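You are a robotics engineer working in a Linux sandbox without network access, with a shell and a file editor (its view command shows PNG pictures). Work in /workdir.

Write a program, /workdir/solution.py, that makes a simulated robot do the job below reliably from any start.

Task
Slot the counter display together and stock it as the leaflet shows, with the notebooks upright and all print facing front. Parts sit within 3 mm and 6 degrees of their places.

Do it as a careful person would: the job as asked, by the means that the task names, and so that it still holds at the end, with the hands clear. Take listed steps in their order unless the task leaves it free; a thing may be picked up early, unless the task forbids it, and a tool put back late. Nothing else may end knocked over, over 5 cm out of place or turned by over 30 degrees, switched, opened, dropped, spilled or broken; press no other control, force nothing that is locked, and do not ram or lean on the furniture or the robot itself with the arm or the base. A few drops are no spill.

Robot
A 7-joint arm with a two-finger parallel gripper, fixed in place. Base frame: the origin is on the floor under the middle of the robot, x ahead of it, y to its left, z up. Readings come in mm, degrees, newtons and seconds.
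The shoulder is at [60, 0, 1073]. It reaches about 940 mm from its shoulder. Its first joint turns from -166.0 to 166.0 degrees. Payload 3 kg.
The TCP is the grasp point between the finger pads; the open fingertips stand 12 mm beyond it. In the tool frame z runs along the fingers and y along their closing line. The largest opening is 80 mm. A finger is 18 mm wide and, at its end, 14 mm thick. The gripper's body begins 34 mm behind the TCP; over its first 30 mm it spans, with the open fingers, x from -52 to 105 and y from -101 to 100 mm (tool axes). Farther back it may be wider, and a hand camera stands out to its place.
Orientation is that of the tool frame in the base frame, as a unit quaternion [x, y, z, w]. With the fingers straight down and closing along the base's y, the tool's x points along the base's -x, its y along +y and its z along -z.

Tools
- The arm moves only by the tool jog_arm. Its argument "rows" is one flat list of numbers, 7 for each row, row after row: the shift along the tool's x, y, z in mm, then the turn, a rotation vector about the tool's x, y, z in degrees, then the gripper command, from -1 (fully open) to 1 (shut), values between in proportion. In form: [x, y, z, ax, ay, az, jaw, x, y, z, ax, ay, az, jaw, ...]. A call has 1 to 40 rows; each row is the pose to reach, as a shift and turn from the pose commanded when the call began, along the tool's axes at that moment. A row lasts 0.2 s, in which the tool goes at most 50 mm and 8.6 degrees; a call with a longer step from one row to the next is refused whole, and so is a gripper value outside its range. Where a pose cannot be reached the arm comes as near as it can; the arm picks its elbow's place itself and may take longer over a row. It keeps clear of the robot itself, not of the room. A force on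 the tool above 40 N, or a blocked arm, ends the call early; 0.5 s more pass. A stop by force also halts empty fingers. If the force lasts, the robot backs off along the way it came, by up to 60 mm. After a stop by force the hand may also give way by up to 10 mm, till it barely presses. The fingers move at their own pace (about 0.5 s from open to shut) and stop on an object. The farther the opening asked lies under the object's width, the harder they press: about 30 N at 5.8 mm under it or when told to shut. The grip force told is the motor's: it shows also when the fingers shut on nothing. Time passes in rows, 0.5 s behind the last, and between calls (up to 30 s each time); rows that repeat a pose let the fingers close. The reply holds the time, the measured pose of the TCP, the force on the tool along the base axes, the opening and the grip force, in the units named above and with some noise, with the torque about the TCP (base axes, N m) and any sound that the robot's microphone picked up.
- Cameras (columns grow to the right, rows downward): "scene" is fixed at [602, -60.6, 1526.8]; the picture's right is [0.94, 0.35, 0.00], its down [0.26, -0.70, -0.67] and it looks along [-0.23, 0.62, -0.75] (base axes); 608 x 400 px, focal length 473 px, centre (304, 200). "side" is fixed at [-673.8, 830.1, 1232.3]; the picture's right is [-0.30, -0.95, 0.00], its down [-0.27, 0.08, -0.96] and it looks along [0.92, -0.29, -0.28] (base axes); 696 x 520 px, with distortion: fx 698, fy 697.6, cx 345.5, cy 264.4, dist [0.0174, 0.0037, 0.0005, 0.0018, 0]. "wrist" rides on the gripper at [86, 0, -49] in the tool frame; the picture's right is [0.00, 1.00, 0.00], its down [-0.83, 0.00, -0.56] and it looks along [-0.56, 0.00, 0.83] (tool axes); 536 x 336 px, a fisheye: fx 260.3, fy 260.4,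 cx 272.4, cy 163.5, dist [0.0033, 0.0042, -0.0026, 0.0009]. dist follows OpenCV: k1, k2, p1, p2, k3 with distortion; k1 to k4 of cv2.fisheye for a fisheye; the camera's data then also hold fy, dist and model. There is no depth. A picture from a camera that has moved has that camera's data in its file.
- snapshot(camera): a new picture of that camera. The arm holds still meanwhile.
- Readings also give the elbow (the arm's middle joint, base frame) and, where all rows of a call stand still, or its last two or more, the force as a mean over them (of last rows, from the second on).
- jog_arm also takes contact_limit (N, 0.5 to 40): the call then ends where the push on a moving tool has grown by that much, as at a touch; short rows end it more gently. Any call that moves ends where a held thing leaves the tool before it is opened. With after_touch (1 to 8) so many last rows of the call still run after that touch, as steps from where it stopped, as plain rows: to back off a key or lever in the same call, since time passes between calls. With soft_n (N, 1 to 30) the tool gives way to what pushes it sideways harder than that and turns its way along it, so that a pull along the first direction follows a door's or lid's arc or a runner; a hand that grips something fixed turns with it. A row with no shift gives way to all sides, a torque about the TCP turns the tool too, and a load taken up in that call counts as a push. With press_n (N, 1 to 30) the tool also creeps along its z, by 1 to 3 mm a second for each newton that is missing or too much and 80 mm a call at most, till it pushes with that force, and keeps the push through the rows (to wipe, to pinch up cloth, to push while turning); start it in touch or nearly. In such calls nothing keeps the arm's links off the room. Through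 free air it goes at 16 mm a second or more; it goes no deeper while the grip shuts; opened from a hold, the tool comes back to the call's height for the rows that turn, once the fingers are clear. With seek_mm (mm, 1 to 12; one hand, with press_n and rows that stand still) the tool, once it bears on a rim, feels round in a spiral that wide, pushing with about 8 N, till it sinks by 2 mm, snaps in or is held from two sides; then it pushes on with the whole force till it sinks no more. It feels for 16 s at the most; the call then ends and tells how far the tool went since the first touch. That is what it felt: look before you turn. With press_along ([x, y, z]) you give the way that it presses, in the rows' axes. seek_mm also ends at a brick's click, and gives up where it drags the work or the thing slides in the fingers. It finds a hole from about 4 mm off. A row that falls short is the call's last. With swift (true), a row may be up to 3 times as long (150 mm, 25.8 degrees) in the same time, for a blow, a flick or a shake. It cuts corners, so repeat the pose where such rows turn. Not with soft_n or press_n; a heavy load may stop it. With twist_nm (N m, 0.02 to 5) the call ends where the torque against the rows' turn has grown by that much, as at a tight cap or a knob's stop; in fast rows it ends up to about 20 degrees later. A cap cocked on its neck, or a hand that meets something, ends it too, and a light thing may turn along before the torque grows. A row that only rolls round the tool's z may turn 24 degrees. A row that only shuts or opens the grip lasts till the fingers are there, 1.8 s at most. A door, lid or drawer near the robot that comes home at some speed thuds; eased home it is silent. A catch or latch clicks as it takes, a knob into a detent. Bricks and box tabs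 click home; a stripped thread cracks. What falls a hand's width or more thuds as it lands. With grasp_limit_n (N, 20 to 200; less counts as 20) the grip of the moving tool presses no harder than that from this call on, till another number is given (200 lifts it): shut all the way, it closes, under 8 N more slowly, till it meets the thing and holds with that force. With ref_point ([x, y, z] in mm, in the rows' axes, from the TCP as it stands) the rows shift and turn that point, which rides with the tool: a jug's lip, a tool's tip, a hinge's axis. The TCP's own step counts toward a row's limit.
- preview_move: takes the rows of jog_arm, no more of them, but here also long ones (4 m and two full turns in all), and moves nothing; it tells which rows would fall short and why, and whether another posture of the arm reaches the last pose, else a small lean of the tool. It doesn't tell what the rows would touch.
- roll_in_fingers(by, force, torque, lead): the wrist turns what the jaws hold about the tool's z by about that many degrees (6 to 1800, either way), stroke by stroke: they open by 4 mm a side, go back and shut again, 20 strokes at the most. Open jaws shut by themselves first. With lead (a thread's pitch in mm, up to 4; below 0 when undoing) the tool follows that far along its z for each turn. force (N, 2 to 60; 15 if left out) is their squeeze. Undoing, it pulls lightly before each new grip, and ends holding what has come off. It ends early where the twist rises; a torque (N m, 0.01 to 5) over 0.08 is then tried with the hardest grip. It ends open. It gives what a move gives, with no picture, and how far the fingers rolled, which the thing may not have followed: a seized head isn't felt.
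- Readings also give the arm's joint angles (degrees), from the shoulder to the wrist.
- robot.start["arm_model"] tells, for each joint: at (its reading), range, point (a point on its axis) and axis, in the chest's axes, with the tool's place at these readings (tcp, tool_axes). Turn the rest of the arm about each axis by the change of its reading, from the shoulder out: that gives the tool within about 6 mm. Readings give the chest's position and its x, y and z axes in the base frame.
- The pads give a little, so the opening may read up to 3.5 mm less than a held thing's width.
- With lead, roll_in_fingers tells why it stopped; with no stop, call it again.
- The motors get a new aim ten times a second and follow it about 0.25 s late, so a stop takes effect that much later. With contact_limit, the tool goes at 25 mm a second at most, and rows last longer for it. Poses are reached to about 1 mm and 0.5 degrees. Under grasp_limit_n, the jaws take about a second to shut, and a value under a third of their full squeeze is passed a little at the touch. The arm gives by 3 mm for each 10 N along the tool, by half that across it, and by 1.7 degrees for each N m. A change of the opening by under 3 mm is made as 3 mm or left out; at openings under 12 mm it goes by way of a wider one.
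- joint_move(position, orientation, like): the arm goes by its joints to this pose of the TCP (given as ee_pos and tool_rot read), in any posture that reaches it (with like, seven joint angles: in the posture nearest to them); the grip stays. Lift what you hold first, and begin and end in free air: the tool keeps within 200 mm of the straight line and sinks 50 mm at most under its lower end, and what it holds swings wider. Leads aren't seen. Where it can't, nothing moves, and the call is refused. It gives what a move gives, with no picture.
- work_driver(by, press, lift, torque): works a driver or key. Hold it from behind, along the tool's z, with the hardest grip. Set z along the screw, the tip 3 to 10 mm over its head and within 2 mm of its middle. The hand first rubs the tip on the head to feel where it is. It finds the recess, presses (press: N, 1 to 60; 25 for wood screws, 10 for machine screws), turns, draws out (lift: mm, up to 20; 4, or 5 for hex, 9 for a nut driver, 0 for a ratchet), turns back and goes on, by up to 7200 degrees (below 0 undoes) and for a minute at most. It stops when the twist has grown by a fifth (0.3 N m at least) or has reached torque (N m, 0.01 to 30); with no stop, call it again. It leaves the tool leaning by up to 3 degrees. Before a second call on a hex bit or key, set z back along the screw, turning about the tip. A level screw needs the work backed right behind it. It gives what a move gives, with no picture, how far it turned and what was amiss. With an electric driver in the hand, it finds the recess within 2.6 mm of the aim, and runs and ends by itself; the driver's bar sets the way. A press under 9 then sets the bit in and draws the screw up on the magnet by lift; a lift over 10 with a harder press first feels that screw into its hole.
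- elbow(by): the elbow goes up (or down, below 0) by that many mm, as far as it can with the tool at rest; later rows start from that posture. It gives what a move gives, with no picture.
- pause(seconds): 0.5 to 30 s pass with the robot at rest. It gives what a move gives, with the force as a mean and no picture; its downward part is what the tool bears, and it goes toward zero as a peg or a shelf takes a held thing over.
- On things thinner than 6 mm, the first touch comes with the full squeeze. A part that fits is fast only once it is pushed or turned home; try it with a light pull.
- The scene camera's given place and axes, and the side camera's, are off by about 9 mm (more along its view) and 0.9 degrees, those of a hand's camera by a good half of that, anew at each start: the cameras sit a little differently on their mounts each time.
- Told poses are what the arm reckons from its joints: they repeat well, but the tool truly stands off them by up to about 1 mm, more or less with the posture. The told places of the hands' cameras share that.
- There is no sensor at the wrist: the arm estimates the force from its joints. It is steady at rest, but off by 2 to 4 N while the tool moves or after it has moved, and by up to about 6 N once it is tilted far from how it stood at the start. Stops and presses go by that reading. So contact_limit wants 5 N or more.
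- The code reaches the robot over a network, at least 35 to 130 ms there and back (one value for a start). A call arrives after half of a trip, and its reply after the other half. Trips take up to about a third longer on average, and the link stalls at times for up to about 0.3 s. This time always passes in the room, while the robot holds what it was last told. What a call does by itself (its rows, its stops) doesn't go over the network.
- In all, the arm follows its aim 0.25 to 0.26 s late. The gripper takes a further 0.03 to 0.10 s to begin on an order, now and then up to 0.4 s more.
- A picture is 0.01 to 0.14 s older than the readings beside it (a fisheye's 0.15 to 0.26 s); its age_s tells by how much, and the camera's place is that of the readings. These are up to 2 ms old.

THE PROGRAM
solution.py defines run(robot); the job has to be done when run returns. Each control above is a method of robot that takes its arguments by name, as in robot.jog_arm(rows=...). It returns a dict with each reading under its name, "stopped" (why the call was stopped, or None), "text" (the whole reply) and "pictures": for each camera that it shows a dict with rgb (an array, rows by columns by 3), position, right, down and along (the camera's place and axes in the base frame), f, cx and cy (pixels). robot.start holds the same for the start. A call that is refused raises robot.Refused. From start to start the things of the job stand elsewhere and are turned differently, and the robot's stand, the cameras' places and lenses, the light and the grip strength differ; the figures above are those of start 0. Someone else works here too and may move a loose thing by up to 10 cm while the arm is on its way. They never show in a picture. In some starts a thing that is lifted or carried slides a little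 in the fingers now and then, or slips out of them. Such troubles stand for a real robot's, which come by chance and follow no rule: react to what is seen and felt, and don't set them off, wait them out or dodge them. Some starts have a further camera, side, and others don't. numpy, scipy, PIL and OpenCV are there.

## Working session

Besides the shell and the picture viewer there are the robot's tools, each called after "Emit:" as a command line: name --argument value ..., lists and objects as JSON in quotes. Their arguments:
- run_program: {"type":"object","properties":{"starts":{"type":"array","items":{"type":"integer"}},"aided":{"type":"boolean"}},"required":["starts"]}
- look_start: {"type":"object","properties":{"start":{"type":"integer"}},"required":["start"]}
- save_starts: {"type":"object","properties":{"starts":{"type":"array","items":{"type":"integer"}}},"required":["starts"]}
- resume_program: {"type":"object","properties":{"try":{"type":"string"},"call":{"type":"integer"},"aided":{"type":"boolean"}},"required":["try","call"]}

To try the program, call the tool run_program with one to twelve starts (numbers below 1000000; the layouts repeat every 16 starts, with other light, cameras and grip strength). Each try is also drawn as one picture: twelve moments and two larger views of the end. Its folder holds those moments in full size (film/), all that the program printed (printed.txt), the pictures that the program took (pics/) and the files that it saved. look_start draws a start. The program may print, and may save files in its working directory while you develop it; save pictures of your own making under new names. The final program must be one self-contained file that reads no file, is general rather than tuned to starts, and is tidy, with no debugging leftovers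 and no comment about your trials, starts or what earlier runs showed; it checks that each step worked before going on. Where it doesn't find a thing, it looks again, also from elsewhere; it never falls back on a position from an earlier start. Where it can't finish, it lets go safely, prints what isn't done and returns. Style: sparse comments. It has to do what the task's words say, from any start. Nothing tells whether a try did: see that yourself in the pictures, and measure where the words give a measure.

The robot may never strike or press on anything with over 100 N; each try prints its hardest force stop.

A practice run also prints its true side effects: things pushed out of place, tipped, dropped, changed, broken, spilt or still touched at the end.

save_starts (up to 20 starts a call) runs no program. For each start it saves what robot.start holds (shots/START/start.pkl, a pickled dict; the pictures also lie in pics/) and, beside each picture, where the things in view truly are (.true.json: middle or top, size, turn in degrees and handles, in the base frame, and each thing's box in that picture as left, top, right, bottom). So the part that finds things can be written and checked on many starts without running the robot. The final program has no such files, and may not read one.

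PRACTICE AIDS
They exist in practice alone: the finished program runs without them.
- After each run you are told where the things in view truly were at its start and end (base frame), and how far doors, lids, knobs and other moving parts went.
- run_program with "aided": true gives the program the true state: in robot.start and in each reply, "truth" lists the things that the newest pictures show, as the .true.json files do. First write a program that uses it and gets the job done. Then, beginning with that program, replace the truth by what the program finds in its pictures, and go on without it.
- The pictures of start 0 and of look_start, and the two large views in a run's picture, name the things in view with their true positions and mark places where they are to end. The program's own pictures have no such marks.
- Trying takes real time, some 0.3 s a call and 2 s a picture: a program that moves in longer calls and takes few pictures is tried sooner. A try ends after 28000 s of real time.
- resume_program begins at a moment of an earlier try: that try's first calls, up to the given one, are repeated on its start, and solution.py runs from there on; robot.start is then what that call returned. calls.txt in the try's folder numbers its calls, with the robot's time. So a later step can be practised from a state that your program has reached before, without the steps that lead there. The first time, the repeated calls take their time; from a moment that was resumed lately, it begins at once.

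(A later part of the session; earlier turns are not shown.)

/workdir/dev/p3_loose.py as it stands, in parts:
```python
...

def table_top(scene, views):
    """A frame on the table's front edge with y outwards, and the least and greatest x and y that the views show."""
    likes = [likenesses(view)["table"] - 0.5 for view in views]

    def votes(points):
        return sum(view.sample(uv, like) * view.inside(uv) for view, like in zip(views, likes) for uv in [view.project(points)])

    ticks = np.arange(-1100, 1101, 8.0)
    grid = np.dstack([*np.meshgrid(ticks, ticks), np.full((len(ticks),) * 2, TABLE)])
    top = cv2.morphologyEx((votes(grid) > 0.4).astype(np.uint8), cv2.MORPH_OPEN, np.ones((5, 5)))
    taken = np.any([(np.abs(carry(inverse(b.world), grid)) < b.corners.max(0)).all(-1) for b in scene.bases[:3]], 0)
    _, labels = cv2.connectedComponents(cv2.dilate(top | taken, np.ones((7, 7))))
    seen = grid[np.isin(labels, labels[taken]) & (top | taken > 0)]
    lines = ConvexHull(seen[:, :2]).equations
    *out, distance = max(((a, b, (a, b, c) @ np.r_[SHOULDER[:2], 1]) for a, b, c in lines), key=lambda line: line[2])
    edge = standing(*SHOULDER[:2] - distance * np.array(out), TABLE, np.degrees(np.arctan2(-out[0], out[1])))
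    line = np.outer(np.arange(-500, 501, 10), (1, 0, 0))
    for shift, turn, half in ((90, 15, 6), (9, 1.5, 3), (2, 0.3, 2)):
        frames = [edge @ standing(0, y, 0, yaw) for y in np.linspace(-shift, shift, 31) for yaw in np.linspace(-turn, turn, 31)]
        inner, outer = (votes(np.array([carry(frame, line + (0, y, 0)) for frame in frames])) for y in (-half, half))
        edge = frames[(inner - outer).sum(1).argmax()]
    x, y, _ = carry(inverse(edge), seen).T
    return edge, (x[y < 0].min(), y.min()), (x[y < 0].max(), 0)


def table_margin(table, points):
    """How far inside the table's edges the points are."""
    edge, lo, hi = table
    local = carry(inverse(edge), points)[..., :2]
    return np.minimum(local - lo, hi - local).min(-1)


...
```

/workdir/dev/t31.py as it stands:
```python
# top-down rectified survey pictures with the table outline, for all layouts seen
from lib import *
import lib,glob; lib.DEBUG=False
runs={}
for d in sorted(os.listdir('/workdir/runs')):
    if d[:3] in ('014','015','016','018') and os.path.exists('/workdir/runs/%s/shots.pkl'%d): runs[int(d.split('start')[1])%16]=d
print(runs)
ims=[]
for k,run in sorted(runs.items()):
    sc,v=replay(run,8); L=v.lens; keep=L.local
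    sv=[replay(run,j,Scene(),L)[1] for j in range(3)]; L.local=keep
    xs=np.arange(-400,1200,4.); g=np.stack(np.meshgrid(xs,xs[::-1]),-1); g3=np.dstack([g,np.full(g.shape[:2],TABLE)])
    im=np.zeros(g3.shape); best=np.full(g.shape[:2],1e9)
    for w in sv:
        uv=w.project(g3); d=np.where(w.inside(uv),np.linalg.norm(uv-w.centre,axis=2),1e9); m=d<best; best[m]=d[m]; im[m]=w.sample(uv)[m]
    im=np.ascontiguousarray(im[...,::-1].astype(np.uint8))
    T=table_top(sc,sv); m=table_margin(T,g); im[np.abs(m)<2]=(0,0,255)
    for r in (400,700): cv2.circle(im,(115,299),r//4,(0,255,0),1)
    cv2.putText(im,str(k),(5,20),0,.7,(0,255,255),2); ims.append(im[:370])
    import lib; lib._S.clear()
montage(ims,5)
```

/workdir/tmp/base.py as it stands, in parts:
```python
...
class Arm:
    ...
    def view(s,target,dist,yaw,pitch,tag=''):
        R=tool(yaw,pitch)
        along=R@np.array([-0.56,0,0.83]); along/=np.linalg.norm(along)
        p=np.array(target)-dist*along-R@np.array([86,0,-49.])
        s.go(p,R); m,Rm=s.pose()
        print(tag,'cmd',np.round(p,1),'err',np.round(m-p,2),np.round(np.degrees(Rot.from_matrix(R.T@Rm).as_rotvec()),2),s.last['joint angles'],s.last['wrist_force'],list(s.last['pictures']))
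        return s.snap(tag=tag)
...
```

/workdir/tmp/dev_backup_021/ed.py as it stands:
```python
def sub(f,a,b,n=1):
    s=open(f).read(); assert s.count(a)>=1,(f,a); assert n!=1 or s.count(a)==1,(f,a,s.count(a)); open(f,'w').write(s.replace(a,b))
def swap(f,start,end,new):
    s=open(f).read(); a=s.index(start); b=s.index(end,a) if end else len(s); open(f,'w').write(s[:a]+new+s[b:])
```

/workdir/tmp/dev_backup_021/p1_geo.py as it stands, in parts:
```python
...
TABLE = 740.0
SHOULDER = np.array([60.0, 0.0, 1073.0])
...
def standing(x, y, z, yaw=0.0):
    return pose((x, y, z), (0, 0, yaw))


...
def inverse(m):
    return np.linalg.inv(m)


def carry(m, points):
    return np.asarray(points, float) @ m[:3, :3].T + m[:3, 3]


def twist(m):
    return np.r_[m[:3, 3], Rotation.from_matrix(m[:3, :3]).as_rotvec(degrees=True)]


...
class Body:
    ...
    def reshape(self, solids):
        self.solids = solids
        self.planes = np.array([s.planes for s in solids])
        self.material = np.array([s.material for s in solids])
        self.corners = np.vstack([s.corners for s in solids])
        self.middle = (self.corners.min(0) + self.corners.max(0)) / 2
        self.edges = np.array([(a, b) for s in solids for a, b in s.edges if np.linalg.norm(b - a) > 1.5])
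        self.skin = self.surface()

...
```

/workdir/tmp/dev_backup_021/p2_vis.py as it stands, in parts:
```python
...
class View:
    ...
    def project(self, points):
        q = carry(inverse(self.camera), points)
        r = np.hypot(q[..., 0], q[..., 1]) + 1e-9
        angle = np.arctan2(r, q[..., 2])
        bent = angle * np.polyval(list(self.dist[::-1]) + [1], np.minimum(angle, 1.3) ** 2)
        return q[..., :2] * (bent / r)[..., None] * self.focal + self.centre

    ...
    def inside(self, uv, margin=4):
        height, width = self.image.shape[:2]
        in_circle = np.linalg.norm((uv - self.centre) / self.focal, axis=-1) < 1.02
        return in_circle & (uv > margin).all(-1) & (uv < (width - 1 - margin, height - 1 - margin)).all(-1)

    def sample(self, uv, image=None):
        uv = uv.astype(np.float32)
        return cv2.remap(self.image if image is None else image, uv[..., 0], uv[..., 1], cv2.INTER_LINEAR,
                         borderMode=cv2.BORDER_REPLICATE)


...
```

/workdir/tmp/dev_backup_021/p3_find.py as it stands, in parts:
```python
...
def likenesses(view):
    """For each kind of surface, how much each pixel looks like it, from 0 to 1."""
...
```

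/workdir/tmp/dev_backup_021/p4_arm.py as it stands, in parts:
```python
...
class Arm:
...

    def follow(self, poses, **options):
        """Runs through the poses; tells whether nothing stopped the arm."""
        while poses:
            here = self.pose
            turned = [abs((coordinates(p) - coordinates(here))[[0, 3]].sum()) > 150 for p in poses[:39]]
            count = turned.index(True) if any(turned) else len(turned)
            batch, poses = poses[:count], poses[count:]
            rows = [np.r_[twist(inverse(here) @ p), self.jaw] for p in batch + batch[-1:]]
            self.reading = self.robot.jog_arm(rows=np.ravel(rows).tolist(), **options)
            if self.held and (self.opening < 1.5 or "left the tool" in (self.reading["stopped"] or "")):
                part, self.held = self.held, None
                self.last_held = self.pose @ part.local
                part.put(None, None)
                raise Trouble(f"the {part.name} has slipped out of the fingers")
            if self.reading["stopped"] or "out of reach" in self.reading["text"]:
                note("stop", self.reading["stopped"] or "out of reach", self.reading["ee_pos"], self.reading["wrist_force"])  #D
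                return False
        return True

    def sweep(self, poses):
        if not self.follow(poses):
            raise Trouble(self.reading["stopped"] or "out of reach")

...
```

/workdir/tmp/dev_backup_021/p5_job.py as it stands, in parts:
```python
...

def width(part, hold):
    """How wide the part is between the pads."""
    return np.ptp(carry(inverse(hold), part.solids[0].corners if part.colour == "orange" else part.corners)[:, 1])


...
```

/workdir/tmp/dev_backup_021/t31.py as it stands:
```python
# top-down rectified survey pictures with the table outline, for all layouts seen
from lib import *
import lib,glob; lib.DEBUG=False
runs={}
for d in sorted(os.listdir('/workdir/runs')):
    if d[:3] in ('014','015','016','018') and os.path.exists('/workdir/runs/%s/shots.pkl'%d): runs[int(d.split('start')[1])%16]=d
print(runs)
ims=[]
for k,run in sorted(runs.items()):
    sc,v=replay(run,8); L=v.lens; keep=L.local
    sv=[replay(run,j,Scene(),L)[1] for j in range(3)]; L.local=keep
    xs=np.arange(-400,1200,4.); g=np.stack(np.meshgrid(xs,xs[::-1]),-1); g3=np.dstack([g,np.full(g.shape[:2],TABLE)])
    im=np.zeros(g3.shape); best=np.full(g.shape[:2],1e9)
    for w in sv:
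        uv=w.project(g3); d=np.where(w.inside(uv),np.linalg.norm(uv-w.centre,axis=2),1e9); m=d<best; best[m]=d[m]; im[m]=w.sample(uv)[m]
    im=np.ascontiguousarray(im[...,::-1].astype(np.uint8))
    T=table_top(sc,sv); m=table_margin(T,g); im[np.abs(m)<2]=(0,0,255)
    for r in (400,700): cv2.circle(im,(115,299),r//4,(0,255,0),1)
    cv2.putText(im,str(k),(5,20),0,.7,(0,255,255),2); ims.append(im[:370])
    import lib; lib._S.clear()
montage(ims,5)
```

```bash
cd /workdir/dev; sed -i 's/m=table_margin(T,g);/m=table_margin(T,g3); print(k,run,"dist %.1f yaw %.2f"%(carry(inverse(T[0]),SHOULDER)[1],heading(T[0])),np.round(T[1]),np.round(T[2]));/' t31.py; timeout 570 python t31.py
```

```text
{10: '018_start10', 13: '015_start1005', 0: '015_start16', 2: '015_start18', 8: '015_start24', 12: '015_start28', 14: '018_start14', 3: '018_start3', 6: '018_start6', 9: '018_start9', 7: '015_start23', 11: '015_start27', 1: '018_start1', 15: '018_start15', 4: '016_start4', 5: '018_start5'}
0 015_start16 dist 442.1 yaw 135.20 [-519. -686.] [665.   0.]
1 018_start1 dist 343.5 yaw 135.24 [-522. -693.] [668.   0.]
2 015_start18 dist 424.3 yaw 90.07 [-416. -615.] [768.   0.]
3 018_start3 dist 442.0 yaw 134.94 [-523. -681.] [665.   0.]
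4 016_start4 dist 392.4 yaw 135.26 [-474. -689.] [711.   0.]
5 018_start5 dist 344.3 yaw 135.32 [-521. -687.] [665.   0.]
6 018_start6 dist 441.3 yaw 135.23 [-425. -686.] [764.   0.]
7 015_start23 dist 441.4 yaw 135.23 [-522. -691.] [662.   0.]
8 015_start24 dist 343.2 yaw 135.08 [-422. -689.] [766.   0.]
9 018_start9 dist 296.0 yaw 135.01 [-469. -691.] [713.   0.]
10 018_start10 dist 342.6 yaw 135.25 [-523. -688.] [668.   0.]
11 015_start27 dist 441.6 yaw 135.30 [-519. -695.] [668.   0.]
12 015_start28 dist 440.1 yaw 135.06 [-569. -614.] [619.   0.]
13 015_start1005 dist 394.1 yaw 135.00 [-474. -695.] [714.   0.]
14 018_start14 dist 344.1 yaw 135.16 [-516. -687.] [667.   0.]
15 018_start15 dist 344.7 yaw 135.24 [-421. -687.] [764.   0.]
```

View /workdir/tmp/a.png

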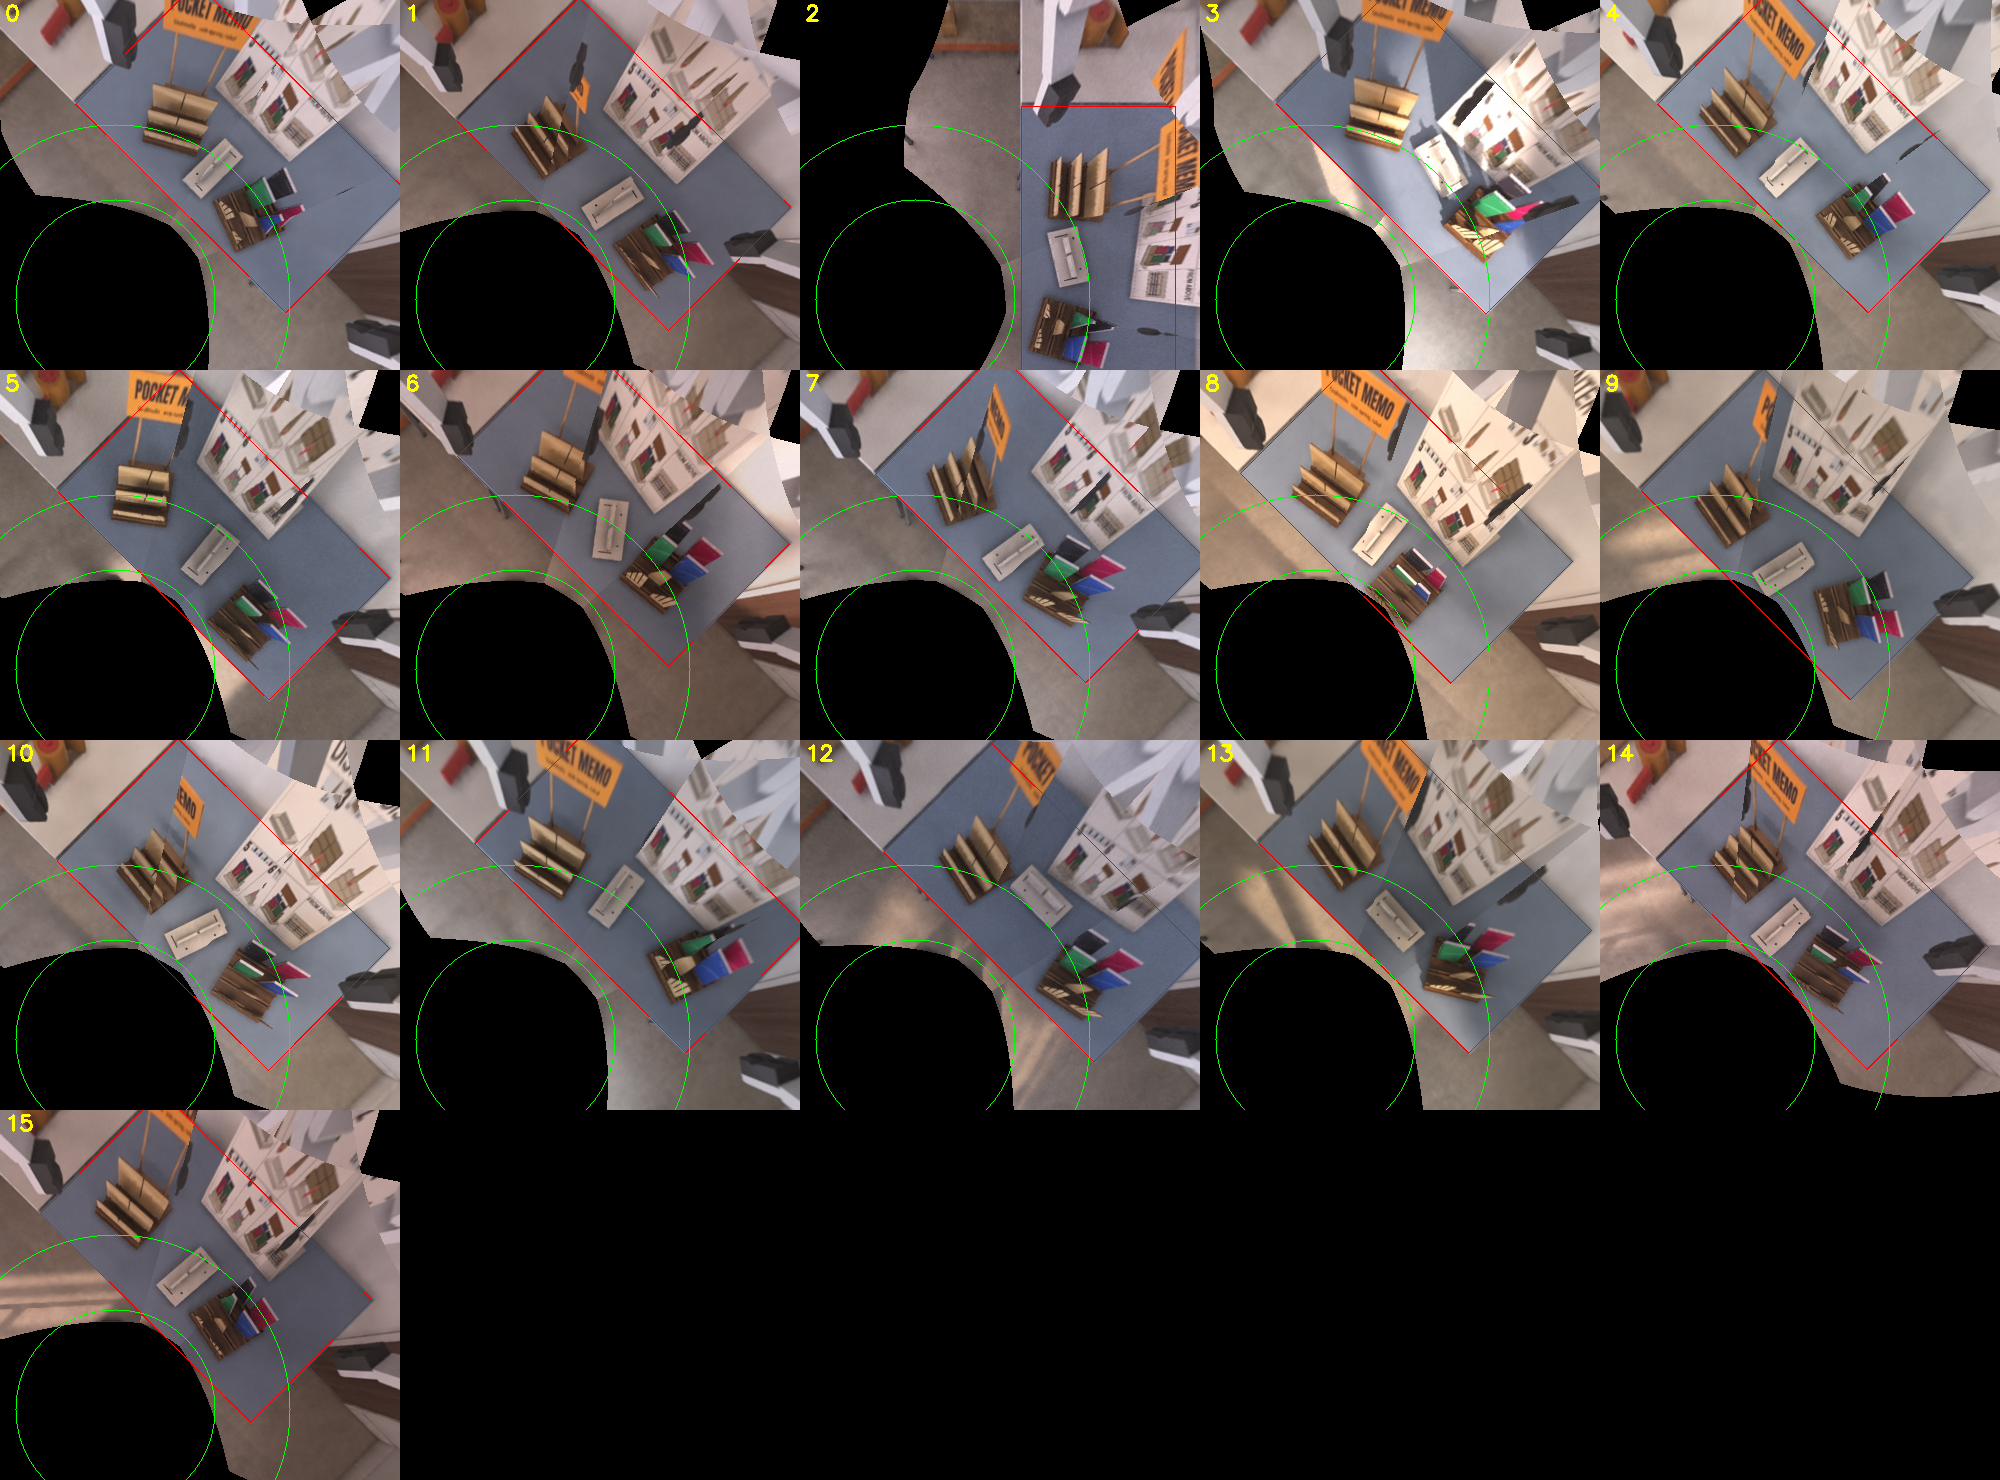

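```bash
cd /workdir/dev; python - <<'EOF'
from ed import *
swap('p3_loose.py','def table_top(scene, views):','def table_margin(','''def table_votes(views, points):
    """How much more the points look like the table than like something else."""
    return sum(view.sample(uv, likenesses(view)["table"] - 0.5) * view.inside(uv) for view in views for uv in [view.project(points)])


def fit_edge(views, edge, stages):
    """Moves a frame, with y outwards, onto the table's edge."""
    line = np.outer(np.arange(-500, 501, 10), (1, 0, 0))
    for shift, turn, half in stages:
        frames = [edge @ standing(0, y, 0, yaw) for y in np.linspace(-shift, shift, 31) for yaw in np.linspace(-turn, turn, 31)]
        inner, outer = (table_votes(views, np.array([carry(frame, line + (0, y, 0)) for frame in frames])) for y in (-half, half))
        edge = frames[(inner - outer).sum(1).argmax()]
    return edge


def table_top(scene, views):
    """A frame on the table's front edge, and in it the least and greatest x and y of what the views show of the table."""
    ticks = np.arange(-1100, 1101, 8.0)
    grid = np.dstack([*np.meshgrid(ticks, ticks), np.full((len(ticks),) * 2, TABLE)])
    top = cv2.morphologyEx((table_votes(views, grid) > 0.4).astype(np.uint8), cv2.MORPH_OPEN, np.ones((5, 5)))
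    taken = np.any([(np.abs(carry(inverse(b.world), grid)) < b.corners.max(0)).all(-1) for b in scene.bases[:3]], 0)
    _, labels = cv2.connectedComponents(cv2.dilate(top | taken, np.ones((7, 7))))
    seen = grid[np.isin(labels, labels[taken]) & (top | taken > 0)]
    lines = ConvexHull(seen[:, :2]).equations
    distances = lines @ np.r_[SHOULDER[:2], 1]
    out = lines[distances.argmax(), :2]
    edge = standing(*SHOULDER[:2] - distances.max() * out, TABLE, np.degrees(np.arctan2(-out[0], out[1])))
    edge = fit_edge(views, edge, ((90, 15, 6), (9, 1.5, 3)))
    x, y, _ = carry(inverse(edge), seen).T
    return edge, (x[y < 0].min(), y.min()), (x[y < 0].max(), 0)


''')

# ---- arm: rows with their own openings
sub('p4_arm.py','''    def follow(self, poses, **options):
        """Runs through the poses; tells whether nothing stopped the arm."""
        while poses:
''','''    def follow(self, poses, openings=(), **options):
        """Runs through the poses, the last of them with the given openings; tells whether nothing stopped the arm."""
        jaws = [self.jaw] * (len(poses) - len(openings)) + [1 - opening / 40 for opening in openings]
        while poses:
''')
sub('p4_arm.py','''            batch, poses = poses[:count], poses[count:]
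            rows = [np.r_[twist(inverse(here) @ p), self.jaw] for p in batch + batch[-1:]]
            self.reading = self.robot.jog_arm(rows=np.ravel(rows).tolist(), **options)
''','''            rows = [np.r_[twist(inverse(here) @ p), jaw] for p, jaw in zip(poses[:count], jaws)]
            self.jaw, poses, jaws = jaws[count - 1], poses[count:], jaws[count:]
            self.reading = self.robot.jog_arm(rows=np.ravel(rows + rows[-1:]).tolist(), **options)
''')
sub('p4_arm.py','''    def sweep(self, poses):
        if not self.follow(poses):
''','''    def sweep(self, poses, openings=()):
        if not self.follow(poses, openings):
''')
sub('p5_job.py','''def width(part, hold):
    """How wide the part is between the pads."""
    return np.ptp(carry(inverse(hold), part.solids[0].corners if part.colour == "orange" else part.corners)[:, 1])
''','''def width(part, hold):
    """How wide the part is between the pads."""
    return np.ptp(carry(inverse(hold), part.slab)[:, 1])
''')
sub('p1_geo.py','''        self.middle = (self.corners.min(0) + self.corners.max(0)) / 2
''','''        self.middle = (self.corners.min(0) + self.corners.max(0)) / 2
        self.slab = solids[0].corners if self.colour == "orange" else self.corners  # what the fingers can hold
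''')
EOF
grep -n "orange" p?_*.py
```

```text
p1_geo.py:21:    "edge": (116, 86, 66), "holder": (86, 63, 50), "orange": (245, 155, 70), "post": (185, 143, 113),
p1_geo.py:166:    solids = [block((-95, 95), (-2 - POST_Y, 2 - POST_Y), (178, 244), "orange")]
p1_geo.py:212:        self.slab = solids[0].corners if self.colour == "orange" else self.corners  # what the fingers can hold
p3_find.py:26:    for kind in ("table", "plinth", "holder", "orange", "green", "blue", "red", "black"):
p3_loose.py:112:    solids = part.solids[:1] if part.colour == "orange" else part.solids
```

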